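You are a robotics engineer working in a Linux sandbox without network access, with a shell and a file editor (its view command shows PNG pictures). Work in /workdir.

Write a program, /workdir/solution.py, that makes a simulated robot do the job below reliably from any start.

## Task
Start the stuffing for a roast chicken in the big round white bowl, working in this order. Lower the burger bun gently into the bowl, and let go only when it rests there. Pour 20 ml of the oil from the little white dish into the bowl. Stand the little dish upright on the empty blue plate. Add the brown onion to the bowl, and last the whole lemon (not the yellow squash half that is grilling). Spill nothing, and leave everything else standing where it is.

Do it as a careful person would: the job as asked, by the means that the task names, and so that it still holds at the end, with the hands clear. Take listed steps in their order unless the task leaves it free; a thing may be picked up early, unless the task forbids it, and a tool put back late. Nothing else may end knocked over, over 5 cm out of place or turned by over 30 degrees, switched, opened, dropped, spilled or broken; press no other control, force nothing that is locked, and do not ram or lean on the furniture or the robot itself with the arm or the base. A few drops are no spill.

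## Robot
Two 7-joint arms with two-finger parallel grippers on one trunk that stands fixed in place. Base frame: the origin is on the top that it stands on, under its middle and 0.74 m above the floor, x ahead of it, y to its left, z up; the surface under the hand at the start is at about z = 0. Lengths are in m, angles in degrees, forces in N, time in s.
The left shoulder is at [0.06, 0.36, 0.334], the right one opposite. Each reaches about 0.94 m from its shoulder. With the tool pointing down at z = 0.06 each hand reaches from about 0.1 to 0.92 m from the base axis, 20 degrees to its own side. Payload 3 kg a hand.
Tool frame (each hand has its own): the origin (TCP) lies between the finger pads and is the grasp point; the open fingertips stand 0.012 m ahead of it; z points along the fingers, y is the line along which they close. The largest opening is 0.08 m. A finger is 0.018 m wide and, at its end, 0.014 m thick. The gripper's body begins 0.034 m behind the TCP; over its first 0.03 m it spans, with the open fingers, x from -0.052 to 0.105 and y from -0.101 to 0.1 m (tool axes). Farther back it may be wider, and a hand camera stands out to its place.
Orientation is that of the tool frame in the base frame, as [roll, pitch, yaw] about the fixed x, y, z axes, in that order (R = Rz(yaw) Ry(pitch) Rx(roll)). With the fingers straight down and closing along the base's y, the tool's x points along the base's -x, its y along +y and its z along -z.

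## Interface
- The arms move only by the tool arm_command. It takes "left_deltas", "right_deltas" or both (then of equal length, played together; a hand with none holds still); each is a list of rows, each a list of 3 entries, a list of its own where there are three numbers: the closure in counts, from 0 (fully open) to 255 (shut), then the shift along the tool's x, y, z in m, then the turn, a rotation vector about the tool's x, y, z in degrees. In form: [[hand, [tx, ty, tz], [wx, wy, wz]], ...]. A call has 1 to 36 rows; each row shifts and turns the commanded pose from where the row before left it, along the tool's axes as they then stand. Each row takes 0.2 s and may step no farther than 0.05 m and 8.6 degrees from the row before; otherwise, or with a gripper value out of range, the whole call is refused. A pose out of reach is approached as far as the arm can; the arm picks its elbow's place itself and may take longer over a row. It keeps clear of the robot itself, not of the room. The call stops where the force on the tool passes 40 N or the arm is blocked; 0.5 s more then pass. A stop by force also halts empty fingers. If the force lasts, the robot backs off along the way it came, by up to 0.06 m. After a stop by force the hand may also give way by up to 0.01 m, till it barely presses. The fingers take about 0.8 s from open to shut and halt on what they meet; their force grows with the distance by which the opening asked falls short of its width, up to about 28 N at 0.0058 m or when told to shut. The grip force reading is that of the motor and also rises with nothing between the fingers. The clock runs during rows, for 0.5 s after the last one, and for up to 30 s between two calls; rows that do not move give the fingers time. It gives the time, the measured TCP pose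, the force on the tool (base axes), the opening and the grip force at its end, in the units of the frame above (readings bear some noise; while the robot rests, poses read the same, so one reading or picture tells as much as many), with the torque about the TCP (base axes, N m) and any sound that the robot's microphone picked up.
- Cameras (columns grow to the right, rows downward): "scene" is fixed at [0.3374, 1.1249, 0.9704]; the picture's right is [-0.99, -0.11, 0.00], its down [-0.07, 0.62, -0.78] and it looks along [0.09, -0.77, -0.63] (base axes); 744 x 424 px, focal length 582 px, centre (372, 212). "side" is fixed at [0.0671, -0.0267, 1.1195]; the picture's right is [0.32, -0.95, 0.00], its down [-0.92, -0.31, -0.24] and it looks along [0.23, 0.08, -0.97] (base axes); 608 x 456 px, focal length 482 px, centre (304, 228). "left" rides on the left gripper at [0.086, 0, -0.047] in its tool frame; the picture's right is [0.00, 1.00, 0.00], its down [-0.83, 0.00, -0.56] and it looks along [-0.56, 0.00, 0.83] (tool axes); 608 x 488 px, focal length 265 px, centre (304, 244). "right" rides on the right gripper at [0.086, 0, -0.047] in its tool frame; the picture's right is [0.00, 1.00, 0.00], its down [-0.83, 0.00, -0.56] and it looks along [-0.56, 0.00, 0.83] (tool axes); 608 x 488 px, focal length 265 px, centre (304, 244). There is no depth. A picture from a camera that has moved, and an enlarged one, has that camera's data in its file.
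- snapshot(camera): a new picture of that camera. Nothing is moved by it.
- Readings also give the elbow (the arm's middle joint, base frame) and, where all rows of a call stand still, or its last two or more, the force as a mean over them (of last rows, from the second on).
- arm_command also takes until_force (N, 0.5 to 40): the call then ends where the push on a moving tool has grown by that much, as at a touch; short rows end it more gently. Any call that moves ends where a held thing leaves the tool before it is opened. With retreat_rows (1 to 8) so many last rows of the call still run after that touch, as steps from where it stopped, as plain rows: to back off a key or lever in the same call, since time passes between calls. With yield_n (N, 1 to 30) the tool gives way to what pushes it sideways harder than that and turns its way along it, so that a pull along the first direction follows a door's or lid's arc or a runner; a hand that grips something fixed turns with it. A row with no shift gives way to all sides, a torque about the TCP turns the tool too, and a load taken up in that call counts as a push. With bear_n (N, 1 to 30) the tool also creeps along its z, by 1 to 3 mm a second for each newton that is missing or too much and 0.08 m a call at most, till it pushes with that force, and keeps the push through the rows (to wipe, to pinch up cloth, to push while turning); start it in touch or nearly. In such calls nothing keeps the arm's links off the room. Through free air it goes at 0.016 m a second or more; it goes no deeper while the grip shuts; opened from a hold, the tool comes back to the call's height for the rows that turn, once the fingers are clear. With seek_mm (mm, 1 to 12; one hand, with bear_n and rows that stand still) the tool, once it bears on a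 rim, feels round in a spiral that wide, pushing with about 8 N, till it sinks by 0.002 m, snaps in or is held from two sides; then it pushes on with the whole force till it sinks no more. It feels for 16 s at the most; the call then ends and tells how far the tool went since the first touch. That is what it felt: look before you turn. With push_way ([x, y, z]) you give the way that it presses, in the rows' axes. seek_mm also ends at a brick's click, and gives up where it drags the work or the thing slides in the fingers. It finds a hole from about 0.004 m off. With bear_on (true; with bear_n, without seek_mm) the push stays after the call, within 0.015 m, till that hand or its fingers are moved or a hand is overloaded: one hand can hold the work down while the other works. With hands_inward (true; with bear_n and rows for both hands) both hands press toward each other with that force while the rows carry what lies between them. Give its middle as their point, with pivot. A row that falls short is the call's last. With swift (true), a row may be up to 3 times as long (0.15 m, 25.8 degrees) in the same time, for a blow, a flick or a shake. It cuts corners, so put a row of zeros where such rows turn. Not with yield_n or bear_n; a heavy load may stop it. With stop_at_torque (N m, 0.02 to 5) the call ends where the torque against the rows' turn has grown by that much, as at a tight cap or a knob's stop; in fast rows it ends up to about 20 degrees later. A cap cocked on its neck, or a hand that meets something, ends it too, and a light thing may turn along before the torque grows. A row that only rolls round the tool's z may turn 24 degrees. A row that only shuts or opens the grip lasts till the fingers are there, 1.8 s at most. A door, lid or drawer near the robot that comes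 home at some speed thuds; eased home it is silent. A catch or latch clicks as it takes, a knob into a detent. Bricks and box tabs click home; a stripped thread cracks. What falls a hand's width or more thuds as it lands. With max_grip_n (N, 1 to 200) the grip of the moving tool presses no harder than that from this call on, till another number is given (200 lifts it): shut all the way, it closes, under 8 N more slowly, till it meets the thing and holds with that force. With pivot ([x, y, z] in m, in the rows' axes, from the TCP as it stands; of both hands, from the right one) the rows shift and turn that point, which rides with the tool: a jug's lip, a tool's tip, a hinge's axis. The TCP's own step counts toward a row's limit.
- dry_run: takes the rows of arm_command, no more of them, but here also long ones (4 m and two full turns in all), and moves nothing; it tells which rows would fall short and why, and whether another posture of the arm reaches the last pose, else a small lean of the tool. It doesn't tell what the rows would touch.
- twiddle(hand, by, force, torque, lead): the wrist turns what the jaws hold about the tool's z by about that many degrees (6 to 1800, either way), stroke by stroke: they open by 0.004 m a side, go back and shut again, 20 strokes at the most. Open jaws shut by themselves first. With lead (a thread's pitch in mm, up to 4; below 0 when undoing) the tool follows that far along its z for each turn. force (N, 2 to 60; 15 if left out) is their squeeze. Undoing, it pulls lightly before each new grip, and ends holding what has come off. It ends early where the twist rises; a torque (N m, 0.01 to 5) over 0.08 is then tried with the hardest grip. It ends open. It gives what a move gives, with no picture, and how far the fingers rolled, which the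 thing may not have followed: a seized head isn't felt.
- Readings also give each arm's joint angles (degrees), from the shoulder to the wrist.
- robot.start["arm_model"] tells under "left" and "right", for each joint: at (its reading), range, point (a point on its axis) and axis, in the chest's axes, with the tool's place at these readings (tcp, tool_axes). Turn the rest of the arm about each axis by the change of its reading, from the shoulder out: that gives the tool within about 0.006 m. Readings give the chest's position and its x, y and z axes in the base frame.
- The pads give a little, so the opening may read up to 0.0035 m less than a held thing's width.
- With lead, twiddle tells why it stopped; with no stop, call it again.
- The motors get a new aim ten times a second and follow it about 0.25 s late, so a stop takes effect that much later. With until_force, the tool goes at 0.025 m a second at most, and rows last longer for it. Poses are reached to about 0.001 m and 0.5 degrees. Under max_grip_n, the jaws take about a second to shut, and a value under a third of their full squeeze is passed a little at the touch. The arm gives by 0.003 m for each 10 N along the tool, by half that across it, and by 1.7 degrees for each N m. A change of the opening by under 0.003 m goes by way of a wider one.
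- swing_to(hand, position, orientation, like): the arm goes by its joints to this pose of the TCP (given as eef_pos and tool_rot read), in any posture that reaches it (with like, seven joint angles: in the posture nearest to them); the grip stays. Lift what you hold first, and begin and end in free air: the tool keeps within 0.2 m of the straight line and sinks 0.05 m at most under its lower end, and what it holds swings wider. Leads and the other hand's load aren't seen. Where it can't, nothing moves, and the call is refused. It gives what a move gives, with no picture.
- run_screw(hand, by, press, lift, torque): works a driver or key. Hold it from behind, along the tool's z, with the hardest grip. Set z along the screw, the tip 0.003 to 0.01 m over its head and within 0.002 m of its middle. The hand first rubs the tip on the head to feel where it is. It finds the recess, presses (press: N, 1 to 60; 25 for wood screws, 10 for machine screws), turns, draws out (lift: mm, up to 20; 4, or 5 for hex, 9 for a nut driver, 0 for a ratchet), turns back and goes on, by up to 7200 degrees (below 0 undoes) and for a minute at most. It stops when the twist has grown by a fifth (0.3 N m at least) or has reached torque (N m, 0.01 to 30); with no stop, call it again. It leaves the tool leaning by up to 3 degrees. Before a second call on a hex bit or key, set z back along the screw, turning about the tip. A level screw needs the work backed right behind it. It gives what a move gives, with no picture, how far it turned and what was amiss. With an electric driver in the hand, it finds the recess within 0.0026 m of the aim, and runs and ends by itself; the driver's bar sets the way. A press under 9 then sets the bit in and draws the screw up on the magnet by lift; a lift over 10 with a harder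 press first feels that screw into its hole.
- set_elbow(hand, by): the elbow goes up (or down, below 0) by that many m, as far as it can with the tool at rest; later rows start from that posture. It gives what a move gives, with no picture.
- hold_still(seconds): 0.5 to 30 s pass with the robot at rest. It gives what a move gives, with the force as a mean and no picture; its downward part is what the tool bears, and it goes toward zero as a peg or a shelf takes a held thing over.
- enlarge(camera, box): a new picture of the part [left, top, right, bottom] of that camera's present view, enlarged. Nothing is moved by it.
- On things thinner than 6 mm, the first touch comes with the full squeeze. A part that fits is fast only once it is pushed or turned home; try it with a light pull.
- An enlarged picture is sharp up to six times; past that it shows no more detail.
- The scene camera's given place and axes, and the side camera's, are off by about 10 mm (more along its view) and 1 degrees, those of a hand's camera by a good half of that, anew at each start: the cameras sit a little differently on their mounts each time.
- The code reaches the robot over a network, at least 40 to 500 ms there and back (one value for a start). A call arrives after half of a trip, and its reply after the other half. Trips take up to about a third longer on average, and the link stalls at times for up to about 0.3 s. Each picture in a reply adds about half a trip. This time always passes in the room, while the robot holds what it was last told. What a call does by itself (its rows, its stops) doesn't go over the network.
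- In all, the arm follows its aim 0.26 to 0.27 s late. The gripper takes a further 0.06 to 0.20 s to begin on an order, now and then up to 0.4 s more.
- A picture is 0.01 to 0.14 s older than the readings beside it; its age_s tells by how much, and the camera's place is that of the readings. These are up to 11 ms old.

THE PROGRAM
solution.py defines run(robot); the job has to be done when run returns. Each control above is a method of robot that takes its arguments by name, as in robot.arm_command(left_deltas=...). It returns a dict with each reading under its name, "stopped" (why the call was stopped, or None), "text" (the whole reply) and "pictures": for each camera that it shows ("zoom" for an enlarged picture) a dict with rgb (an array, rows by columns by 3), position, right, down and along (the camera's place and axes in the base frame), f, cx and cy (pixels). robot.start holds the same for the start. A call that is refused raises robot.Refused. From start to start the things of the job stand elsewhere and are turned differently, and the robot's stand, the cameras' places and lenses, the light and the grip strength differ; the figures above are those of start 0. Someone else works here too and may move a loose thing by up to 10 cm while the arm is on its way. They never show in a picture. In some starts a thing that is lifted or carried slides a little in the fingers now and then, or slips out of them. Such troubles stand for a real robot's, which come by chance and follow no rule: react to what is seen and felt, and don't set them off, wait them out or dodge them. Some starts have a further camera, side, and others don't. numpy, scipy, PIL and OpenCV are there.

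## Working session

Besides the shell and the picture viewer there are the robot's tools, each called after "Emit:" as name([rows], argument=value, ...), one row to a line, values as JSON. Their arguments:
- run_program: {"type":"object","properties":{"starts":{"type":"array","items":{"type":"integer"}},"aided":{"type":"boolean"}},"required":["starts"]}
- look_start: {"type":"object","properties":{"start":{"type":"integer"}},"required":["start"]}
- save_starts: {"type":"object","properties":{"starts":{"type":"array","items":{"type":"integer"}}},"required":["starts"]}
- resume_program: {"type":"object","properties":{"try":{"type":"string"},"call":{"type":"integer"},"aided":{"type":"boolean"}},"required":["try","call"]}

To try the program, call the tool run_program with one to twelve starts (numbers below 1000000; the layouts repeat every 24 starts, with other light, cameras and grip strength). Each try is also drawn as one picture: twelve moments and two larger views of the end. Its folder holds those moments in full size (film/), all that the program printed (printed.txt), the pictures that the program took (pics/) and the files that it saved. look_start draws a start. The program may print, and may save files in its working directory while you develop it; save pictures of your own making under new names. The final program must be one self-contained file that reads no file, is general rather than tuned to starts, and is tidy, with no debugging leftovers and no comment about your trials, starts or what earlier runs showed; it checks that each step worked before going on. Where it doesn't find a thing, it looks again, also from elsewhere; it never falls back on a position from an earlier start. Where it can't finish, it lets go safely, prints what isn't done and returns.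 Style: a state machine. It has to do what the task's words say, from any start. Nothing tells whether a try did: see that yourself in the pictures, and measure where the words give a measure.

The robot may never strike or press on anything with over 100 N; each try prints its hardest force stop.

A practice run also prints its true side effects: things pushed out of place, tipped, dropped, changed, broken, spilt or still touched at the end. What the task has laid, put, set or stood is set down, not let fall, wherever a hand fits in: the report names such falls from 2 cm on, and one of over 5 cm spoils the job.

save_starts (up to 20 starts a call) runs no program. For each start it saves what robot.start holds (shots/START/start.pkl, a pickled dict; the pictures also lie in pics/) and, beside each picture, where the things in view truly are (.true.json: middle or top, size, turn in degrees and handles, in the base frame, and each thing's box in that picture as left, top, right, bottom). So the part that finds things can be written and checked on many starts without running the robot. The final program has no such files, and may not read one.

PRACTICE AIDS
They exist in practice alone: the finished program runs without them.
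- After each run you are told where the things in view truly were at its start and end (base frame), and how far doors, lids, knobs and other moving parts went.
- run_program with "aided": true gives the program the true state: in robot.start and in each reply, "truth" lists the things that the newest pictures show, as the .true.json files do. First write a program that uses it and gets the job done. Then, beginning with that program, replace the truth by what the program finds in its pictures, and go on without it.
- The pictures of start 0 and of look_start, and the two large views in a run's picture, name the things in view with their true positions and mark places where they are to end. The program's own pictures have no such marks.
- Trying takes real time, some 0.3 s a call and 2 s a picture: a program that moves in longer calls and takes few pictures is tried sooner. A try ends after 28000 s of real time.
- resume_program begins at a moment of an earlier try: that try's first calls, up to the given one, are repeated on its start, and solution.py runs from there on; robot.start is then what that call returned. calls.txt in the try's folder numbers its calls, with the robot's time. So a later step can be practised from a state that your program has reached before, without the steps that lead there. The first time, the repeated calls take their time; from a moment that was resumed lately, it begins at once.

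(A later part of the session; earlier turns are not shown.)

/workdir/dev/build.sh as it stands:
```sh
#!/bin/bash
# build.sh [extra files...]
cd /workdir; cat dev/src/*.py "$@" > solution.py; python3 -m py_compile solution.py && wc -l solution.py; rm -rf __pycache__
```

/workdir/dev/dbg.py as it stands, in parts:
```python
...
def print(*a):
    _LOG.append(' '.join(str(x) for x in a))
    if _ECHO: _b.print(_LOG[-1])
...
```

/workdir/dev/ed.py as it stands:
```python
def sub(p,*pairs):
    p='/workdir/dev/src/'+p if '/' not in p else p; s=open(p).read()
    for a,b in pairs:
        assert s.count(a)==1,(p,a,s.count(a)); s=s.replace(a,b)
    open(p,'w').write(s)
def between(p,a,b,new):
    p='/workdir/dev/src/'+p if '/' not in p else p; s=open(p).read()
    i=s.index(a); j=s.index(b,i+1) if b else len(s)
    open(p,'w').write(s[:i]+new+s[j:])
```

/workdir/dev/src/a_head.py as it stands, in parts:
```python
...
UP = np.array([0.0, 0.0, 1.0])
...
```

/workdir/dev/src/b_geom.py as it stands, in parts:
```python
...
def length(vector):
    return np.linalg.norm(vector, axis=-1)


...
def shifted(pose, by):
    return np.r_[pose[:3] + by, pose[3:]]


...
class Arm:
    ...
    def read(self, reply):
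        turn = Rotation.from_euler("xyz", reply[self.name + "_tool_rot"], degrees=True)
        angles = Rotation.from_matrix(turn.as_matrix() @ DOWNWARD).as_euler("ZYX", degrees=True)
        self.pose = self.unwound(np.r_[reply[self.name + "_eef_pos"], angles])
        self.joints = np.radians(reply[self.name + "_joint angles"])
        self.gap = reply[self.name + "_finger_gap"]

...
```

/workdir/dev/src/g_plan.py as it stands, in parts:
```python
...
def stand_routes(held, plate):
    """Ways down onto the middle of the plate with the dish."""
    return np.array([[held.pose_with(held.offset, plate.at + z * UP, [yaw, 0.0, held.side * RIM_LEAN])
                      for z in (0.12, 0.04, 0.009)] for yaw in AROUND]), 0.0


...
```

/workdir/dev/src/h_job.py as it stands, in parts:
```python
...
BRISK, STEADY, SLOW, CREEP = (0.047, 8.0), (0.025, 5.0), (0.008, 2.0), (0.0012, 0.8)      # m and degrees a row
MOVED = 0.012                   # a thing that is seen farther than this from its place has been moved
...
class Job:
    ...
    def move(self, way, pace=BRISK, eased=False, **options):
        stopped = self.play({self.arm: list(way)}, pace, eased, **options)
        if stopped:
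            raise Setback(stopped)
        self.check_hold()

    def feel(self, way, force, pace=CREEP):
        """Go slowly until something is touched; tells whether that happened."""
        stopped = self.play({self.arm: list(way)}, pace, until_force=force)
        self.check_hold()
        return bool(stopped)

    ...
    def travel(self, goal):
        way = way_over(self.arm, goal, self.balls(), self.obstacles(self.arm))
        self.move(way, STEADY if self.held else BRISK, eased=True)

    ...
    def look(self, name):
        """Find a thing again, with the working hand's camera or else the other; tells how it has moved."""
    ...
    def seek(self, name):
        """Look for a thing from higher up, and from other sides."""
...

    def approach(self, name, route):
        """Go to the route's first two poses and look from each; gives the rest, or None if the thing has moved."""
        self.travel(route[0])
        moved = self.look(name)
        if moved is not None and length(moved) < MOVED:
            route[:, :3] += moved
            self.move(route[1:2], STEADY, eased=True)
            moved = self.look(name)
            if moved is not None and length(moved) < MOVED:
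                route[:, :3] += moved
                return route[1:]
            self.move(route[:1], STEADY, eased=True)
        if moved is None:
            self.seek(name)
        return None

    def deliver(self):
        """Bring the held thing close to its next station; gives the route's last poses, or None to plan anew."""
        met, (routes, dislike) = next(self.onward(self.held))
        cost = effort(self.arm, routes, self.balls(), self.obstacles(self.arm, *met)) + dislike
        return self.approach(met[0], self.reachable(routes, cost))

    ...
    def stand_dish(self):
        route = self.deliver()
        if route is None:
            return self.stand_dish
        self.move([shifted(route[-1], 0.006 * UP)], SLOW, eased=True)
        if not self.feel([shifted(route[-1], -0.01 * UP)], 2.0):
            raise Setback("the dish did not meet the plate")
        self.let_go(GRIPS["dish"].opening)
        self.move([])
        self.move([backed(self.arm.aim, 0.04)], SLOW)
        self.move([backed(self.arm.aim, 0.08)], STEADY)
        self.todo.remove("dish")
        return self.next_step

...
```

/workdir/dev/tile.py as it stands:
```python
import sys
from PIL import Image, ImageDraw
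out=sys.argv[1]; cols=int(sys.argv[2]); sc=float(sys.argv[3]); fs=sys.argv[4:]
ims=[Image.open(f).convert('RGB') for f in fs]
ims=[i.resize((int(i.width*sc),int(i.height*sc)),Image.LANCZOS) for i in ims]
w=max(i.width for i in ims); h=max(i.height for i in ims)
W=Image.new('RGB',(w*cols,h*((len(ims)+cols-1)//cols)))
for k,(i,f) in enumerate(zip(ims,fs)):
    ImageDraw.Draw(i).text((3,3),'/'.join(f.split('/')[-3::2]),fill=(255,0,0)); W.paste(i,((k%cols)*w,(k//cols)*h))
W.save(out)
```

```bash
cd /workdir; cat dev/fake.py; cat dev/lib.py; ls runs | tail -20; nproc
```

```text
# kinematic stand-in, to shake out planning bugs offline
exec(open('/workdir/dev/lib.py').read()); exec(open('/workdir/dev/dbg.py').read())
import time,copy
_ECHO=True
class Fake:
    class Refused(Exception): pass
    def __init__(s,n):
        s.start,_=load_(n%24); s.A={h:Arm(s.start,h) for h in HANDS}; s.P={h:(a.pose[:3].copy(),axes(a.pose)) for h,a in s.A.items()}; s.J={h:a.joints.copy() for h,a in s.A.items()}; s.g={h:.08 for h in HANDS}; s.t=0
    def roll(s,h,rows):
        p,R=s.P[h]; j=s.J[h][None]; worst=0
        for c,d,w in rows:
            p=p+R@d; R=R@Rotation.from_rotvec(w,degrees=True).as_matrix()
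            j,m,_=s.A[h].follow(j,np.r_[p,Rotation.from_matrix(R@DOWNWARD).as_euler('ZYX',degrees=True)][None],6); worst=max(worst,m[0])
        return p,R,j[0],worst
    def reply(s,st=None):
        r={'stopped':st,'t':s.t,'text':''}
        for h in HANDS: r.update({h+'_eef_pos':s.P[h][0],h+'_tool_rot':Rotation.from_matrix(s.P[h][1]).as_euler('xyz',degrees=True),h+'_joint angles':np.degrees(s.J[h]),h+'_finger_gap':s.g[h],h+'_wrist_force':[0,0,0],h+'_mean force':[0,0,0]})
        return r
    def arm_command(s,until_force=None,max_grip_n=None,**kw):
        for k,rows in kw.items():
            h=k.split('_')[0]; assert len(rows)<=36 and all(length(np.array(r[1]))<=.05 and length(np.array(r[2]))<=8.6 for r in rows)
            p,R,j,w=s.roll(h,rows); s.P[h]=(p,R); s.J[h]=j
            if w>.004: print('   MISS',h,round(w,3),_f(np.degrees(j),1))
            s.g[h]=.08*(1-rows[-1][0]/255) if rows[-1][0]<255 else {'bun':.027,'oil':.003,'dish':.003,'onion':.07,'lemon':.056}[_JOB.todo[0]]
        s.t+=.2*len(rows)+.5
        return s.reply('touch' if until_force and _JOB.held and _JOB.held.name=='dish' else None)
    def swing_to(s,hand,position,orientation,like):
        s.P[hand]=(np.array(position),Rotation.from_euler('xyz',orientation,degrees=True).as_matrix()); s.J[hand]=np.radians(like); s.t+=3; return s.reply()
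    def hold_still(s,seconds): s.t+=seconds; return s.reply()
    def dry_run(s,**kw):
        (k,rows),=kw.items(); return {'text':'every row is in reach' if s.roll(k.split('_')[0],rows)[3]<.01 else 'short'}
def fsurvey(self):
    n=self.n; G,T=truth(n); c=np.array(T['lemon'].get('corners',[[1,0,0],[0,0,0],[0,0,0]]))
    for k in G: self.room[k]=Thing(k,G[k],heading(np.array(n*47.0)) if k=='lemon' else UP)
    W=[w for w in glob.glob('/workdir/dev/world_*.pkl') if int(w.split('_')[-1][:-4])%24==n%24]
    if W:
        th,C=pickle.load(open(sorted(W)[-1],'rb')); self.room['clutter']=C; self.room['lemon']=Thing('lemon',th['lemon'].at,th['lemon'].axis)
    else:
        for k,t in T.items():
            if k in('olive oil bottle','pepper mill','salt shaker','barbecue sauce bottle'): self.room[k]=Post(np.array(t['centre']),t['size'][0]/2+.008,t['foot_top_z'][1]+.01)
        self.room['grill']=Post(G['plate']+[0,.4,0],.24,.22)
    self.room['can']=Post(G['bun'].copy(),.033,.111)
    return self.next_step
Job.survey=fsurvey
def flook(self,name): return np.zeros(3)
Job.look=flook
if __name__=='__main__':
  for n in map(int,sys.argv[1:]):
    print('######',n); t=time.time(); _SPY=_Spy(Fake(n)); _JOB=Job(_SPY); _JOB.n=n; _JOB.run(); print('sim t',round(_SPY.t),'real',round(time.time()-t))
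import sys,glob; sys.path.insert(0,'/workdir/dev')
from common import *
load_=load; pic_=pic; save_=save; tile_=tile
exec(''.join(open(f).read() for f in sorted(glob.glob('/workdir/dev/src/*.py'))))
TN={'bun':'burger bun','onion':'onion','lemon':'lemon','bowl':'white vegetable bowl','dish':'white oil dish','plate':'blue meat plate'}
CAM=np.array([[0,1,0],[-0.8259,0,-0.5638],[-0.5638,0,0.8259]])
class FakeArm:
    def __init__(s,c,gap=0.08):
        F=np.array([c['right'],c['down'],c['along']]); R=F.T@CAM
        s.pose=np.r_[c['position']-R@[0.086,0,-0.047],Rotation.from_matrix(R@DOWNWARD).as_euler('ZYX',degrees=True)]; s.gap=gap
def truth(n):
    s,T=load_(n%24); G={k:np.array(T[v]['centre']) for k,v in TN.items() if v in T}
    for k in ('bowl','dish','plate'):
        if k in G: G[k][2]=0
    G['onion'][2]=.026
    return G,T
np.set_printoptions(precision=4,suppress=True,linewidth=180)
def nominal_eye():
    s,_=load_(0); return Eye(s['pictures']['right'],Arm(s,'right').pose)
def survey_views(d,n=12):
    P=runpics(d)[:n]; V=[]; E={h:nominal_eye() for h in HANDS}
    for h in HANDS:
        Q=[View(p,E[h],.08) for p in P if p['cam']==h]; E[h].shift=shift_by_pads(Q)
        for v in Q: v.place()
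        V+=Q
    S={k:agreed(V,k) for k in SHAPES}; S={k:v for k,v in S.items() if v}
    things=reconcile(S,list(E.values()))
    for v in V: v.place()
    return V,E,things,S
def heightmap(C,G=None,T=None):
    H=np.where(C.solid.any(2),(C.solid*np.arange(1,C.CELLS[2]+1)).max(2)*.01+.015,0)
    im=cv2.applyColorMap((H/.32*255).clip(0,255).astype(np.uint8),cv2.COLORMAP_TURBO)[:,:,::-1].copy(); im[H==0]=235
    im=cv2.resize(im,None,fx=4,fy=4,interpolation=cv2.INTER_NEAREST)
    px=lambda p:(int(((p[1]-C.CORNER[1])/.01+.5)*4),int(((p[0]-C.CORNER[0])/.01+.5)*4))
    for k,g in (G or {}).items(): cv2.circle(im,px(g),int(SHAPES[k].radius*400),(0,0,0),1)
    for k,t in (T or {}).items():
        if 'size' in t and k not in TN.values() and 'foot_top_z' in t: cv2.putText(im,'%d'%(100*t['foot_top_z'][1]),px(t['centre']),0,.4,(255,0,255)); cv2.circle(im,px(t['centre']),2,(255,0,255),-1)
    return im
013_start33
013_start36
013_start37
013_start40
013_start41
014_start49
014_start55
014_start57
014_start63
014_start65
015_start0
016_start0
016_start1
016_start2
017_start0
017_start1
017_start2
017_start3
017_start4
017_start5
2
```

View /workdir/start0/pics/000_scene.png

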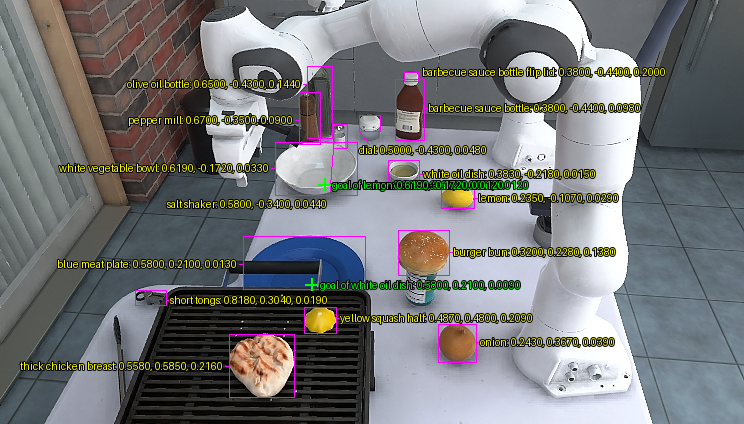

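```bash
cd /workdir; dev/build.sh dev/dbg.py
```

```text
1233 solution.py
```

Emit:
run_program(starts=[0,3,6,7], aided=true)

```text
start 0: the program ran to its end; ended at 324 s after 155 calls; force stops 0; side effects: none; picture: runs/018_start0/film.png
truly, at the start (base frame, m): burger bun middle [0.32, 0.228, 0.138]; white vegetable bowl middle [0.619, -0.172, 0.033], turned 170.0 degrees; white oil dish middle [0.383, -0.218, 0.015], turned -55.0 degrees; blue meat plate middle [0.58, 0.21, 0.013], turned -90.0 degrees; onion middle [0.243, 0.367, 0.039], turned 179.0 degrees; lemon middle [0.235, -0.107, 0.029]; lid middle [0.65, -0.43, 0.282], turned -70.0 degrees; olive oil bottle middle [0.65, -0.43, 0.144], turned -70.0 degrees; pepper mill middle [0.67, -0.35, 0.09], turned -90.0 degrees; barbecue sauce bottle flip lid middle [0.38, -0.44, 0.2], turned to -0.0 degrees (shut 0.0, open 150.0); yellow squash half middle [0.487, 0.48, 0.209], turned -90.0 degrees; salt shaker middle [0.58, -0.34, 0.044], turned -90.0 degrees; dial middle [0.5, -0.43, 0.048], turned to 0.0 degrees (shut 0.0, open 355.0); thick chicken breast middle [0.558, 0.585, 0.216]; short tongs middle [0.818, 0.304, 0.019], turned 175.0 degrees; barbecue sauce bottle middle [0.38, -0.44, 0.098], turned -10.0 degrees
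truly, at the end (base frame, m): burger bun middle [0.589, -0.168, 0.034]; white vegetable bowl middle [0.62, -0.17, 0.033], turned 170.0 degrees; white oil dish middle [0.58, 0.213, 0.021], turned 71.0 degrees; blue meat plate middle [0.58, 0.21, 0.013], turned -90.0 degrees; onion middle [0.667, -0.189, 0.054], turned 8.0 degrees; lemon middle [0.643, -0.114, 0.049]; thick chicken breast middle [0.558, 0.585, 0.216]; yellow squash half middle [0.487, 0.48, 0.209], turned -90.0 degrees; chicken strip middle [0.548, 0.708, 0.206]; cast iron grate middle [0.565, 0.682, 0.193], turned -85.0 degrees; lid middle [0.65, -0.43, 0.282], turned -70.0 degrees; barbecue sauce bottle flip lid middle [0.38, -0.44, 0.2], turned to -0.0 degrees (shut 0.0, open 150.0); flat chicken breast middle [0.566, 0.791, 0.21]; gas grill middle [0.565, 0.682, 0.103], turned -85.0 degrees; courgette piece middle [0.483, 0.861, 0.21], turned -96.0 degrees
truly, parts that move: barbecue sauce bottle flip lid turns from 0 (shut) to 150 (open) degrees: -0 at the start, -0 to -0 on the way, -0 at the end; dial turns from 0 (shut) to 355 (open) degrees: 0 at the start, 0 to 0 on the way, 0 at the end
The job is done. setbacks 0

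start 3: the program ran to its end; ended at 314 s after 154 calls; force stops 0; side effects: none; picture: runs/018_start3/film.png
truly, at the start (base frame, m): burger bun middle [0.32, 0.178, 0.138]; white vegetable bowl middle [0.532, -0.129, 0.033], turned 9.0 degrees; white oil dish middle [0.274, -0.183, 0.015], turned 156.0 degrees; blue meat plate middle [0.58, 0.16, 0.013], turned -90.0 degrees; onion middle [0.257, 0.411, 0.039], turned -143.0 degrees; lemon middle [0.197, -0.06, 0.029]; yellow squash half middle [0.487, 0.43, 0.209], turned -90.0 degrees; thick chicken breast middle [0.558, 0.535, 0.216]; pepper mill middle [0.67, -0.4, 0.09], turned -90.0 degrees; short tongs middle [0.818, 0.254, 0.019], turned 175.0 degrees; cast iron grate middle [0.565, 0.632, 0.193], turned -85.0 degrees; olive oil bottle middle [0.65, -0.48, 0.144], turned -70.0 degrees; salt shaker middle [0.58, -0.39, 0.044], turned -90.0 degrees
truly, at the end (base frame, m): burger bun middle [0.51, -0.146, 0.033]; white vegetable bowl middle [0.532, -0.128, 0.033], turned 9.0 degrees; white oil dish middle [0.58, 0.158, 0.021], turned 110.0 degrees; blue meat plate middle [0.58, 0.16, 0.013], turned -90.0 degrees; onion middle [0.573, -0.095, 0.055], turned 117.0 degrees; lemon middle [0.579, -0.167, 0.064]; thick chicken breast middle [0.558, 0.535, 0.216]; yellow squash half middle [0.487, 0.43, 0.209], turned -90.0 degrees; chicken strip middle [0.548, 0.658, 0.206]; lid middle [0.65, -0.48, 0.282], turned -70.0 degrees; cast iron grate middle [0.565, 0.632, 0.193], turned -85.0 degrees; barbecue sauce bottle flip lid middle [0.38, -0.49, 0.2], turned to -0.0 degrees (shut 0.0, open 150.0); flat chicken breast middle [0.566, 0.741, 0.21]; gas grill middle [0.565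, 0.632, 0.103], turned -85.0 degrees; courgette piece middle [0.483, 0.811, 0.21], turned -96.0 degrees; courgette piece middle [0.539, 0.819, 0.212], turned -82.0 degrees
truly, parts that move: barbecue sauce bottle flip lid turns from 0 (shut) to 150 (open) degrees: -0 at the start, -0 to -0 on the way, -0 at the end; dial turns from 0 (shut) to 355 (open) degrees: 0 at the start, 0 to 0 on the way, 0 at the end
The job is done. setbacks 0

start 6: the program ran to its end; ended at 482 s after 238 calls; force stops 0; side effects: oil dish was dropped, not set down; picture: runs/018_start6/film.png
truly, at the start (base frame, m): burger bun middle [0.32, 0.078, 0.138]; white vegetable bowl middle [0.615, -0.233, 0.033], turned -101.0 degrees; white oil dish middle [0.413, -0.255, 0.015], turned 41.0 degrees; blue meat plate middle [0.58, 0.06, 0.013], turned -90.0 degrees; onion middle [0.209, 0.236, 0.039], turned 87.0 degrees; lemon middle [0.275, -0.124, 0.029]; lid middle [0.65, -0.58, 0.282], turned -70.0 degrees; pepper mill middle [0.67, -0.5, 0.09], turned -90.0 degrees; barbecue sauce bottle flip lid middle [0.38, -0.59, 0.2], turned to -0.0 degrees (shut 0.0, open 150.0); olive oil bottle middle [0.65, -0.58, 0.144], turned -70.0 degrees; thick chicken breast middle [0.558, 0.435, 0.216]; salt shaker middle [0.58, -0.49, 0.044], turned -90.0 degrees; short tongs middle [0.818, 0.154, 0.019], turned 175.0 degrees; dial middle [0.5, -0.58, 0.048], turned to 0.0 degrees (shut 0.0, open 355.0); barbecue sauce bottle middle [0.38, -0.59, 0.098], turned -10.0 degrees; drink can middle [0.32, 0.08, 0.058], turned -90.0 degrees
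truly, at the end (base frame, m): burger bun middle [0.592, -0.252, 0.035]; white vegetable bowl middle [0.615, -0.233, 0.033], turned -101.0 degrees; white oil dish middle [0.604, 0.079, 0.021], turned -25.0 degrees; blue meat plate middle [0.58, 0.06, 0.013], turned -90.0 degrees; onion middle [0.209, 0.236, 0.039], turned 87.0 degrees; lemon middle [0.275, -0.124, 0.029]; lid middle [0.65, -0.58, 0.282], turned -70.0 degrees; barbecue sauce bottle flip lid middle [0.38, -0.59, 0.2], turned to -0.0 degrees (shut 0.0, open 150.0); yellow squash half middle [0.487, 0.33, 0.209], turned -90.0 degrees; drink can middle [0.32, 0.08, 0.058], turned -90.0 degrees; barbecue sauce bottle middle [0.38, -0.59, 0.098], turned -10.0 degrees; olive oil bottle middle [0.65, -0.58, 0.144], turned -70.0 degrees; thick chicken breast middle [0.558, 0.435, 0.216]
truly, parts that move: barbecue sauce bottle flip lid turns from 0 (shut) to 150 (open) degrees: -0 at the start, -0 to -0 on the way, -0 at the end; dial turns from 0 (shut) to 355 (open) degrees: 0 at the start, 0 to 0 on the way, 0 at the end
Not done: the dish is not on the plate; the onion is not in the bowl; the lemon is not in the bowl setbacks 1

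start 7: the program ran to its end; ended at 352 s after 156 calls; force stops 0; side effects: none; picture: runs/018_start7/film.png
truly, at the start (base frame, m): burger bun middle [0.32, 0.178, 0.138]; white vegetable bowl middle [0.634, -0.153, 0.033], turned 171.0 degrees; white oil dish middle [0.435, -0.361, 0.015], turned -7.0 degrees; blue meat plate middle [0.58, 0.16, 0.013], turned -90.0 degrees; onion middle [0.23, 0.369, 0.039], turned 123.0 degrees; lemon middle [0.417, -0.069, 0.029]; lid middle [0.65, -0.48, 0.282], turned -70.0 degrees; yellow squash half middle [0.487, 0.43, 0.209], turned -90.0 degrees; thick chicken breast middle [0.558, 0.535, 0.216]; pepper mill middle [0.67, -0.4, 0.09], turned -90.0 degrees; olive oil bottle middle [0.65, -0.48, 0.144], turned -70.0 degrees; salt shaker middle [0.58, -0.39, 0.044], turned -90.0 degrees; barbecue sauce bottle flip lid middle [0.38, -0.49, 0.2], turned to -0.0 degrees (shut 0.0, open 150.0); drink can middle [0.32, 0.18, 0.058], turned -90.0 degrees; dial middle [0.5, -0.48, 0.048], turned to 0.0 degrees (shut 0.0, open 355.0); cast iron grate middle [0.565, 0.632, 0.193], turned -85.0 degrees
truly, at the end (base frame, m): burger bun middle [0.607, -0.162, 0.034]; white vegetable bowl middle [0.636, -0.152, 0.033], turned 172.0 degrees; white oil dish middle [0.581, 0.16, 0.021], turned 91.0 degrees; blue meat plate middle [0.58, 0.16, 0.013], turned -90.0 degrees; onion middle [0.69, -0.152, 0.056], turned -31.0 degrees; lemon middle [0.651, -0.095, 0.048]; thick chicken breast middle [0.558, 0.535, 0.216]; yellow squash half middle [0.487, 0.43, 0.209], turned -90.0 degrees; chicken strip middle [0.548, 0.658, 0.206]; lid middle [0.65, -0.48, 0.282], turned -70.0 degrees; cast iron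 grate middle [0.565, 0.632, 0.193], turned -85.0 degrees; barbecue sauce bottle flip lid middle [0.38, -0.49, 0.2], turned to -0.0 degrees (shut 0.0, open 150.0); flat chicken breast middle [0.566, 0.741, 0.21]; gas grill middle [0.565, 0.632, 0.103], turned -85.0 degrees; courgette piece middle [0.483, 0.811, 0.21], turned -96.0 degrees; courgette piece middle [0.539, 0.819, 0.212], turned -82.0 degrees
truly, parts that move: barbecue sauce bottle flip lid turns from 0 (shut) to 150 (open) degrees: -0 at the start, -0 to -0 on the way, -0 at the end; dial turns from 0 (shut) to 355 (open) degrees: 0 at the start, 0 to 0 on the way, 0 at the end
The job is done. setbacks 0
```

```bash
cd /workdir; sed -n '/== pour/,$p' runs/018_start6/log.txt | cut -c1-200 | head -90
```

```text
== pour #67 t=157 todo=['oil']
   plan right best 0.05 took 0.05 end (588,-260,144) (-50,0,-15)
    #69 164s arm_ r (578,-269,191) gap 3.5/31.8 F[0.3, 0.0, -0.8] J(16,5,-5,140,23,22,40)  
      truth dish (413,-256,95)->(609,-243,175) tilt 1 inhand(0,35,27)
    #70 165s hold r (578,-269,191) gap 3.5/32.1 F[-0.15, -0.03, -1.66] J(16,5,-5,140,23,22,40)  
   look bowl #71 at(613,-232,0) q0.79 err(-2,1,0) 
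    #72 168s arm_ r (576,-266,110) gap 3.5/31.5 F[-1.2, 0.5, -0.3] J(13,16,0,139,34,12,30)  
      truth dish (609,-243,175)->(607,-240,94) tilt 1 inhand(0,34,26)
    #73 170s hold r (576,-266,110) gap 3.5/32.4 F[0.27, 0.04, -1.03] J(13,16,0,139,34,12,30)  
   look bowl #74 at(614,-233,0) q0.75 err(-1,0,0) 
    #75 173s arm_ r (581,-265,130) gap 3.5/31.5 F[0.1, -0.1, -1.5] J(26,16,-15,131,7,34,56)  
      truth dish (607,-240,94)->(607,-243,103) tilt 17 inhand(0,34,27)
    #76 177s arm_ r (588,-260,145) gap 3.5/31.6 F[0.5, 0.1, -1.5] J(29,21,-17,119,-1,55,63)  
      truth dish (607,-243,103)->(608,-243,110) tilt 31 inhand(0,35,27)
    #77 191s hold r (588,-260,145) gap 3.2/32.5 F[-0.05, -0.01, -0.92] J(29,21,-17,119,-1,54,63)  
    #78 194s arm_ r (578,-266,110) gap 3.2/31.9 F[0.7, 0.2, -0.6] J(12,17,1,139,36,12,29)  
      truth dish (608,-243,110)->(609,-240,94) tilt 1 inhand(0,34,27)
    #79 197s hold r (578,-266,110) gap 3.2/32.3 F[-0.05, -0.04, -0.86] J(12,17,1,139,36,12,29)  
== stand_dish #79 t=197 todo=['dish']
   plan right best 0.01 took 0.01 end (549,33,40) (-50,0,16)
    #81 204s arm_ r (548,32,151) gap 3.2/32.2 F[0.2, -0.6, -0.9] J(42,23,-3,123,4,19,85)  
      truth dish (609,-240,94)->(579,58,135) tilt 1 inhand(0,35,26)
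    #82 206s hold r (548,32,151) gap 3.2/31.6 F[0.05, -0.2, -1.2] J(42,23,-3,122,4,19,85)  
   look plate #83 at(581,60,0) q0.83 err(1,0,0) 
    #84 209s arm_ r (549,33,71) gap 3.2/31.8 F[0.4, 0.6, -1.4] J(42,33,-2,120,5,10,85)  
      truth dish (579,58,135)->(580,59,55)  inhand(0,35,26)
    #85 210s hold r (549,33,70) gap 3.2/31.8 F[0.09, -0.05, -0.9] J(42,33,-2,120,5,10,85)  
   look plate #87 NOT SEEN
    #88 214s arm_ r (551,32,152) gap 3.2/31.6 F[-0.8, 0.0, -1.6] J(42,23,-3,122,5,20,84)  
      truth dish (580,59,55)->(581,58,136) tilt 1 inhand(0,34,26)
== seek #88 t=214 todo=['dish']
    #89 218s arm_ r (545,26,361) gap 3.2/32.6 F[-0.1, 0.0, -0.7] J(42,3,-4,115,1,46,87)  
      truth dish (581,58,136)->(576,52,345) tilt 1 inhand(0,35,27)
    #90 219s hold r (545,26,361) gap 3.2/32.1 F[0.16, -0.22, -0.91] J(42,4,-4,115,1,46,87)  
   look plate #91 at(580,60,0) q0.99 err(0,0,0) 
== stand_dish #91 t=219 todo=['dish']
   plan right best 0.01 took 0.01 end (549,32,40) (-50,0,16)
    #93 224s arm_ r (550,34,151) gap 3.2/32.2 F[0.3, 1.2, -0.8] J(41,23,-2,122,3,19,87)  
      truth dish (576,52,345)->(581,59,136) tilt 1 inhand(0,34,26)
    #94 226s hold r (550,34,151) gap 3.2/32.3 F[-0.04, 0.33, -0.93] J(41,23,-2,122,3,19,87)  
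   look plate #95 at(581,60,0) q0.85 err(1,0,0) 
    #96 228s arm_ r (550,33,71) gap 3.2/32.0 F[-0.2, -0.5, -0.7] J(41,33,-2,120,4,10,86)  
      truth dish (581,59,136)->(581,59,56) tilt 1 inhand(0,35,26)
    #97 230s hold r (550,33,72) gap 3.2/32.0 F[-0.05, 0.22, -1.19] J(41,33,-2,121,4,10,86)  
   look plate #99 NOT SEEN
    #100 234s arm_ r (550,32,150) gap 2.7/31.3 F[-0.2, -0.1, -1.3] J(41,23,-2,122,4,19,86)  
      truth dish (581,59,56)->(581,58,134) tilt 1 inhand(0,34,27)
== seek #100 t=234 todo=['dish']
    #101 238s arm_ r (544,26,360) gap 2.7/32.3 F[1.1, -0.8, 0.0] J(41,3,-3,115,1,46,88)  
      truth dish (581,58,134)->(575,53,344) tilt 1 inhand(1,35,26)
    #102 239s hold r (544,26,359) gap 2.7/32.0 F[-0.01, 0.02, -0.92] J(41,3,-3,115,1,45,88)  
   look plate #103 at(580,60,0) q0.99 err(0,0,0) 
== stand_dish #103 t=239 todo=['dish']
   plan right best 0.01 took 0.01 end (549,32,40) (-50,0,16)
    #105 244s arm_ r (547,33,150) gap 2.7/32.0 F[1.0, 0.0, -1.5] J(40,23,-1,123,3,19,87)  
      truth dish (575,53,344)->(578,59,134) tilt 1 inhand(0,34,27)
    #106 246s hold r (547,33,150) gap 2.7/32.1 F[0.13, -0.29, -0.95] J(40,23,-1,123,3,19,87)  
   look plate #107 at(581,60,0) q0.83 err(1,0,0) 
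    #108 249s arm_ r (551,32,72) gap 2.7/31.7 F[-0.2, -0.2, -1.2] J(40,33,-1,120,4,11,86)  
      truth dish (578,59,134)->(582,58,56) tilt 1 inhand(0,34,27)
    #109 250s hold r (551,32,72) gap 2.7/31.7 F[0.08, -0.13, -1.23] J(40,33,-1,120,4,11,86)  
   look plate #111 NOT SEEN
    #112 254s arm_ r (549,32,151) gap 2.7/31.8 F[-0.4, -0.6, -1.2] J(41,23,-2,122,3,19,86)  
      truth dish (582,58,56)->(580,58,134) tilt 1 inhand(0,34,27)
== seek #112 t=254 todo=['dish']
    #113 258s arm_ r (544,27,360) gap 2.7/32.4 F[-0.3, -0.2, -0.5] J(41,3,-2,115,1,46,88)  
      truth dish (580,58,134)->(575,53,344) tilt 1 inhand(0,35,26)
    #114 259s hold r (544,27,360) gap 2.7/31.9 F[0.21, 0.09, -1.07] J(41,3,-2,115,1,46,88)  
   look plate #115 at(581,60,0) q0.99 err(1,0,0) 
== stand_dish #115 t=259 todo=['dish']
   plan right best 0.01 took 0.01 end (549,32,40) (-50,0,16)
    #117 264s arm_ r (548,32,151) gap 2.7/31.9 F[-0.9, 1.1, -0.7] J(40,23,-1,122,2,19,87)  
      truth dish (575,53,344)->(579,58,135) tilt 1 inhand(0,34,26)
    #118 266s hold r (548,32,151) gap 2.7/31.9 F[-0.08, 0.09, -1.02] J(40,23,-1,122,2,19,87)  
   look plate #119 at(581,60,0) q0.84 err(1,0,0) 
    #120 268s arm_ r (551,33,71) gap 2.7/32.1 F[-0.4, -0.5, -0.6] J(39,33,0,120,3,11,86)  
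      truth dish (579,58,135)->(582,59,55) tilt 1 inhand(0,35,27)
    #121 270s hold r (551,33,71) gap 2.7/31.4 F[-0.29, 0.05, -1.09] J(39,33,0,120,3,11,86)  
   look plate #123 NOT SEEN
    #124 274s arm_ r (549,33,150) gap 2.7/32.4 F[0.4, -0.6, -0.5] J(41,23,-2,122,3,19,87)  
      truth dish (582,59,55)->(580,59,134) tilt 1 inhand(0,35,27)
== seek #124 t=274 todo=['dish']
    #125 278s arm_ r (543,27,359) gap 2.7/32.3 F[0.2, -0.1, -1.1] J(41,3,-2,115,1,46,89)  
      truth dish (580,59,134)->(574,53,343) tilt 1 inhand(1,35,27)
    #126 279s hold r (543,27,359) gap 2.7/32.4 F[-0.01, 0.16, -0.88] J(41,3,-2,115,1,46,89)  
   look plate #127 at(581,60,0) q0.99 err(1,0,0) 
== stand_dish #127 t=279 todo=['dish']
   plan right best 0.01 took 0.01 end (549,32,40) (-50,0,16)
    #129 284s arm_ r (550,32,152) gap 2.7/31.7 F[-0.1, 0.2, -1.5] J(40,23,-1,122,2,19,88)  
      truth dish (574,53,343)->(580,59,136) tilt 1 inhand(1,34,27)
```

View /workdir/runs/018_start6/film.png

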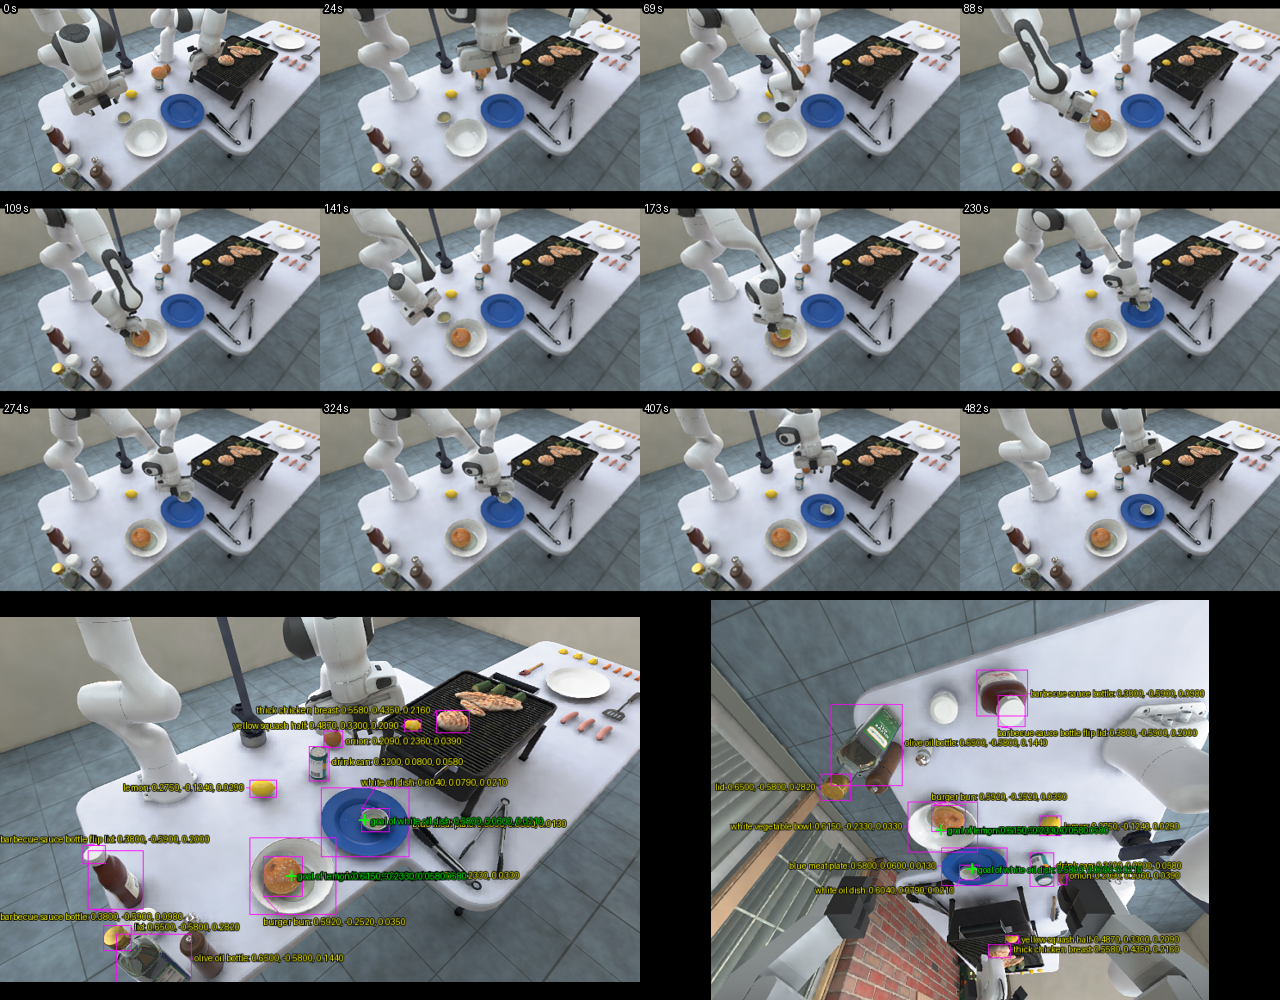

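```bash
cd /workdir; grep -n -E "gap|truth dish" runs/018_start6/log.txt | sed -n '/#151 /,$p' | grep -v "^.*TRUTH" | cut -c1-150 | awk 'NR<=400' | grep -E "arm_|tilt|STOP" | head -60; grep -n -E "recover|Setback|STOP|SOUND|DRY" runs/018_start*/log.txt | cut -c1-260
```

```text
runs/018_start0/log.txt:95:    #90 197s arm_ r (540,206,38) gap 3.0/28.1 F[0.2, 0.1, 0.2] J(40,54,13,85,-37,34,-24) STOP stopped in row 10 (right hand): the force on the tool changed by as much as was asked; the commanded pose now lies on the row's line, as fa
runs/018_start0/log.txt:131:    #118 254s arm_ r (672,-188,68) gap 71.6/13.3 F[0.1, 0.2, -1.0] J(17,37,-2,107,2,36,-126) STOP stopped in row 5 (right hand): the force on the tool changed by as much as was asked; the commanded pose now lies on the row's line, a
runs/018_start0/log.txt:170:    #148 312s arm_ l (629,-110,74) gap 53.9/13.2 F[0.0, -1.8, -0.2] J(29,54,15,77,-15,51,-13) STOP stopped in row 11 (left hand): the force on the tool changed by as much as was asked; the commanded pose now lies on the row's line, 
runs/018_start3/log.txt:93:    #89 188s arm_ l (554,128,37) gap 3.4/36.7 F[0.2, -1.1, 0.2] J(-5,36,31,123,-64,37,36) STOP stopped in row 9 (left hand): the force on the tool changed by as much as was asked; the commanded pose now lies on the row's line, as far
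runs/018_start3/log.txt:129:    #117 248s arm_ l (572,-96,58) gap 73.0/13.7 F[-0.1, -0.7, -1.8] J(37,45,5,94,-5,41,-116) STOP stopped in row 12 (left hand): the force on the tool changed by as much as was asked; the commanded pose now lies on the row's line, a
runs/018_start3/log.txt:167:    #147 303s arm_ l (580,-170,75) gap 54.5/13.1 F[-0.9, 0.8, -0.8] J(41,54,7,75,-6,52,-12) STOP stopped in row 7 (left hand): the force on the tool changed by as much as was asked; the commanded pose now lies on the row's line, as 
runs/018_start6/log.txt:253:    #201 402s arm_ r (549,32,217) gap 0.0/24.7 F[0.4, -0.1, 0.0] J(42,15,-4,122,3,26,87) STOP stopped in row 10 (right hand): the held thing left the tool; the commanded pose is now the measured one SOUND {'heard': 'thud'}
runs/018_start6/log.txt:256:== recover #201 t=402 todo=['dish']
runs/018_start7/log.txt:94:    #89 211s arm_ r (541,152,39) gap 4.3/21.9 F[-1.4, -0.4, -0.1] J(36,48,12,97,-39,28,-24) STOP stopped in row 9 (right hand): the force on the tool changed by as much as was asked; the commanded pose now lies on the row's line, as 
runs/018_start7/log.txt:132:    #119 281s arm_ r (684,-151,57) gap 71.5/12.8 F[-0.2, 0.0, -0.1] J(23,41,-4,101,5,38,-144) STOP stopped in row 12 (right hand): the force on the tool changed by as much as was asked; the commanded pose now lies on the row's line,
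runs/018_start7/log.txt:170:    #149 340s arm_ l (625,-88,74) gap 54.4/12.5 F[0.8, -0.8, -0.6] J(37,49,2,83,-2,48,-20) STOP stopped in row 9 (left hand): the force on the tool changed by as much as was asked; the commanded pose now lies on the row's line, as f
```

```bash
cd /workdir; sed -n '225,262p' runs/018_start6/log.txt | cut -c1-170; ls runs/018_start6/pics | head -80 | tr '\n' ' '
```

```text
    #181 369s hold r (550,31,72) gap 1.6/32.4 F[0.23, -0.22, -1.17] J(41,33,-2,121,7,10,83)  
   look plate #183 NOT SEEN
    #184 373s arm_ r (550,32,150) gap 1.6/31.9 F[-0.5, 0.0, -0.4] J(43,23,-4,122,6,19,84)  
      truth dish (582,59,44)->(582,59,122) tilt 5 inhand(0,32,38)
== seek #184 t=373 todo=['dish']
    #185 377s arm_ r (543,29,359) gap 1.6/31.8 F[0.1, 0.2, -0.2] J(44,3,-5,115,1,45,88)  
      truth dish (582,59,122)->(575,56,331) tilt 5 inhand(0,33,38)
    #186 378s hold r (543,29,359) gap 1.6/32.4 F[-0.09, -0.2, -0.97] J(44,3,-5,115,1,45,88)  
   look plate #187 at(580,60,0) q1.00 err(0,0,0) 
== stand_dish #187 t=378 todo=['dish']
   plan right best 0.01 took 0.01 end (549,32,40) (-50,0,16)
    #189 383s arm_ r (551,30,151) gap 1.6/31.8 F[-0.4, -0.2, -0.4] J(42,23,-3,122,4,19,85)  
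      truth dish (575,56,331)->(583,57,123) tilt 5 inhand(0,32,38)
    #190 384s hold r (551,30,151) gap 1.6/31.8 F[0.27, 0.12, -0.98] J(42,23,-3,122,4,19,85)  
   look plate #191 at(581,60,0) q0.83 err(1,0,0) 
    #192 387s arm_ r (548,33,71) gap 1.6/31.9 F[0.3, -0.3, -0.2] J(41,33,-2,121,6,10,85)  
      truth dish (583,57,123)->(580,60,43) tilt 5 inhand(0,32,39)
    #193 389s hold r (548,33,72) gap 1.6/32.5 F[0.19, -0.22, -1.0] J(41,33,-2,121,6,10,85)  
   look plate #195 NOT SEEN
    #196 392s arm_ r (549,32,150) gap 1.6/31.8 F[0.0, 0.2, -2.0] J(43,23,-4,122,4,19,85)  
      truth dish (580,60,43)->(581,59,122) tilt 5 inhand(0,32,39)
== seek #196 t=392 todo=['dish']
    #197 396s arm_ r (545,27,360) gap 1.6/32.0 F[0.4, 0.2, -0.6] J(43,4,-5,115,1,46,88)  
      truth dish (581,59,122)->(577,54,332) tilt 5 inhand(0,32,39)
    #198 398s hold r (545,27,360) gap 1.6/32.5 F[-0.13, 0.23, -0.87] J(43,4,-5,115,1,46,88)  
   look plate #199 at(580,60,0) q0.99 err(0,0,0) 
== stand_dish #199 t=398 todo=['dish']
   plan right best 0.01 took 0.01 end (549,32,40) (-50,0,16)
    #201 402s arm_ r (549,32,217) gap 0.0/24.7 F[0.4, -0.1, 0.0] J(42,15,-4,122,3,26,87) STOP stopped in row 10 (right hand): the held thing left the tool; the commanded 
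      truth dish (577,54,332)->(604,79,21)  inhand(1,15,208)
stand_dish: stopped in row 10 (right hand): the held thing left the tool; the commanded pose is now the measured one
== recover #201 t=402 todo=['dish']
    #202 403s hold r (549,32,216) gap 0.0/25.0 F[0.03, 0.16, 0.1] J(42,15,-4,122,3,26,87)  
    #203 407s arm_ r (540,25,315) gap 24.2/0.1 F[-0.6, -0.4, -0.5] J(42,5,-4,120,1,39,88)  
    #204 408s arm_ r (540,26,460) gap 24.2/0.0 F[-0.5, -0.2, -0.7] J(41,10,-3,87,0,83,89)  
    #205 414s swin r (445,-630,500) gap 24.2/0.1 F[1.0, -0.9, 0.1] J(-37,-15,0,110,4,87,-112)  
    #206 418s swin l (620,210,460) gap 80.1/0.1 F[-0.1, 0.4, -0.9] J(14,20,2,71,-1,110,0)  
    #207 422s swin r (412,-284,460) gap 24.2/0.2 F[-0.7, -0.3, -0.2] J(11,-15,1,114,0,111,0)  
000_left.json 000_left.png 000_right.json 000_right.png 000_scene.json 000_scene.png 000_side.json 000_side.png 003_left.json 003_left.png 004_right.json 004_right.png 007_left.json 007_left.png 008_right.json 008_right.png 010_left.json 010_left.png 011_right.json 011_right.png 014_left.json 014_left.png 015_right.json 015_right.png 018_left.json 018_left.png 019_right.json 019_right.png 021_left.json 021_left.png 022_right.json 022_right.png 028_right.json 028_right.png 033_right.json 033_right.png 037_right.json 037_right.png 048_right.json 048_right.png 052_right.json 052_right.png 067_right.json 067_right.png 072_right.json 072_right.png 077_right.json 077_right.png 080_right.json 080_right.png 090_right.json 090_right.png 093_right.json 093_right.png 105_right.json 105_right.png 108_right.json 108_right.png 109_left.json 109_left.png 114_right.json 114_right.png 118_right.json 118_right.png 122_right.json 122_right.png 123_left.json 123_left.png 127_right.json 127_right.png 132_right.json 132_right.png 135_right.json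 135_right.png 136_left.json 136_left.png 141_right.json 141_right.png 145_right.json 145_right.png 
```

```bash
cd /workdir; python3 - <<'E'
import re
L=open('runs/018_start6/log.txt').read().split('\n')
last=None;prev=None
for l in L:
    m=re.match(r'\s+#(\d+) (\d+)s (\w+) . (\S+) gap ([\d.]+)',l)
    if m: last=m.groups()
    m=re.search(r'truth (\w+).*?(tilt \d+)? inhand\((\S+)\)',l)
    if m:
        cur=(m.group(1),last[4],m.group(3).split(',')[-1])
        if prev is None or cur[:2]!=prev[:2] or abs(int(cur[2])-int(prev[2]))>1: print(last,m.groups()); prev=cur
E
python3 dev/tile.py /tmp/a.png 3 0.7 runs/018_start6/pics/{105_right,108_right,109_left,114_right,090_right,093_right}.png
```

```text
('34', '82', 'arm_', '(345,47,224)', '20.8') ('bun', None, '-1,-6,42')
('43', '109', 'arm_', '(569,-271,70)', '20.7') ('bun', None, '-1,10,38')
('67', '157', 'arm_', '(420,-296,110)', '3.5') ('dish', 'tilt 1', '0,35,26')
('78', '194', 'arm_', '(578,-266,110)', '3.2') ('dish', 'tilt 1', '0,34,27')
('100', '234', 'arm_', '(550,32,150)', '2.7') ('dish', 'tilt 1', '0,34,27')
('136', '293', 'arm_', '(550,32,152)', '2.2') ('dish', 'tilt 1', '0,34,33')
('144', '308', 'arm_', '(549,33,71)', '1.9') ('dish', 'tilt 1', '0,34,33')
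('153', '324', 'arm_', '(550,33,150)', '2.2') ('dish', 'tilt 1', '0,34,33')
('180', '368', 'arm_', '(550,32,72)', '1.6') ('dish', 'tilt 4', '0,33,38')
('201', '402', 'arm_', '(549,32,217)', '0.0') ('dish', None, '1,15,208')
```

View /tmp/a.png

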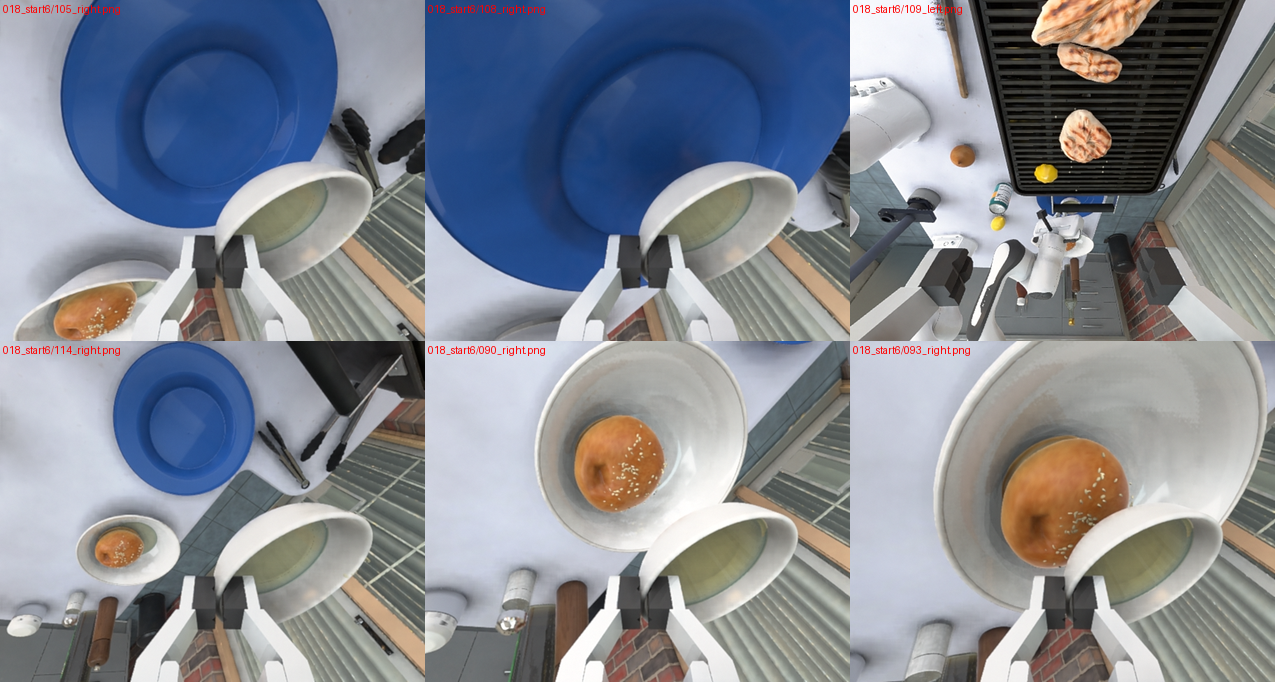

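```bash
cd /workdir
python3 - <<'E'
exec(open('/workdir/dev/ed.py').read())
between('h_job.py','    def approach(self, name, route):','    def deliver(self):','''    def approach(self, name, route):
        """Go to the route's first two poses and look from each; gives the rest, or None if the thing has moved."""
        self.travel(route[0])
        moved = self.look(name)
        if moved is not None and length(moved) < MOVED:
            route[:, :3] += moved
            self.move(route[1:2], STEADY, eased=True)
            moved = self.look(name)
            if moved is None or length(moved) >= MOVED:
                self.move(route[:1], STEADY, eased=True)
            if moved is None:
                moved = self.look(name)
            if moved is not None and length(moved) < MOVED:
                route[:, :3] += moved
                self.move(route[1:2], STEADY, eased=True)
                return route[1:]
        if moved is None:
            self.seek(name)
        return None

''')
sub('h_job.py',('''        self.move([shifted(route[-1], 0.006 * UP)], SLOW, eased=True)
        if not self.feel([shifted(route[-1], -0.01 * UP)], 2.0):
''','''        if not (self.feel([shifted(route[-1], 0.012 * UP)], 2.0, SLOW) or self.feel([shifted(route[-1], -0.01 * UP)], 2.0)):
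'''))
sub('g_plan.py',("for z in (0.12, 0.04, 0.009)]","for z in (0.14, 0.07, 0.009)]"))
E
cat dev/ed.py; dev/build.sh dev/dbg.py
```

```text
def sub(p,*pairs):
    p='/workdir/dev/src/'+p if '/' not in p else p; s=open(p).read()
    for a,b in pairs:
        assert s.count(a)==1,(p,a,s.count(a)); s=s.replace(a,b)
    open(p,'w').write(s)
def between(p,a,b,new):
    p='/workdir/dev/src/'+p if '/' not in p else p; s=open(p).read()
    i=s.index(a); j=s.index(b,i+1) if b else len(s)
    open(p,'w').write(s[:i]+new+s[j:])
1236 solution.py
```

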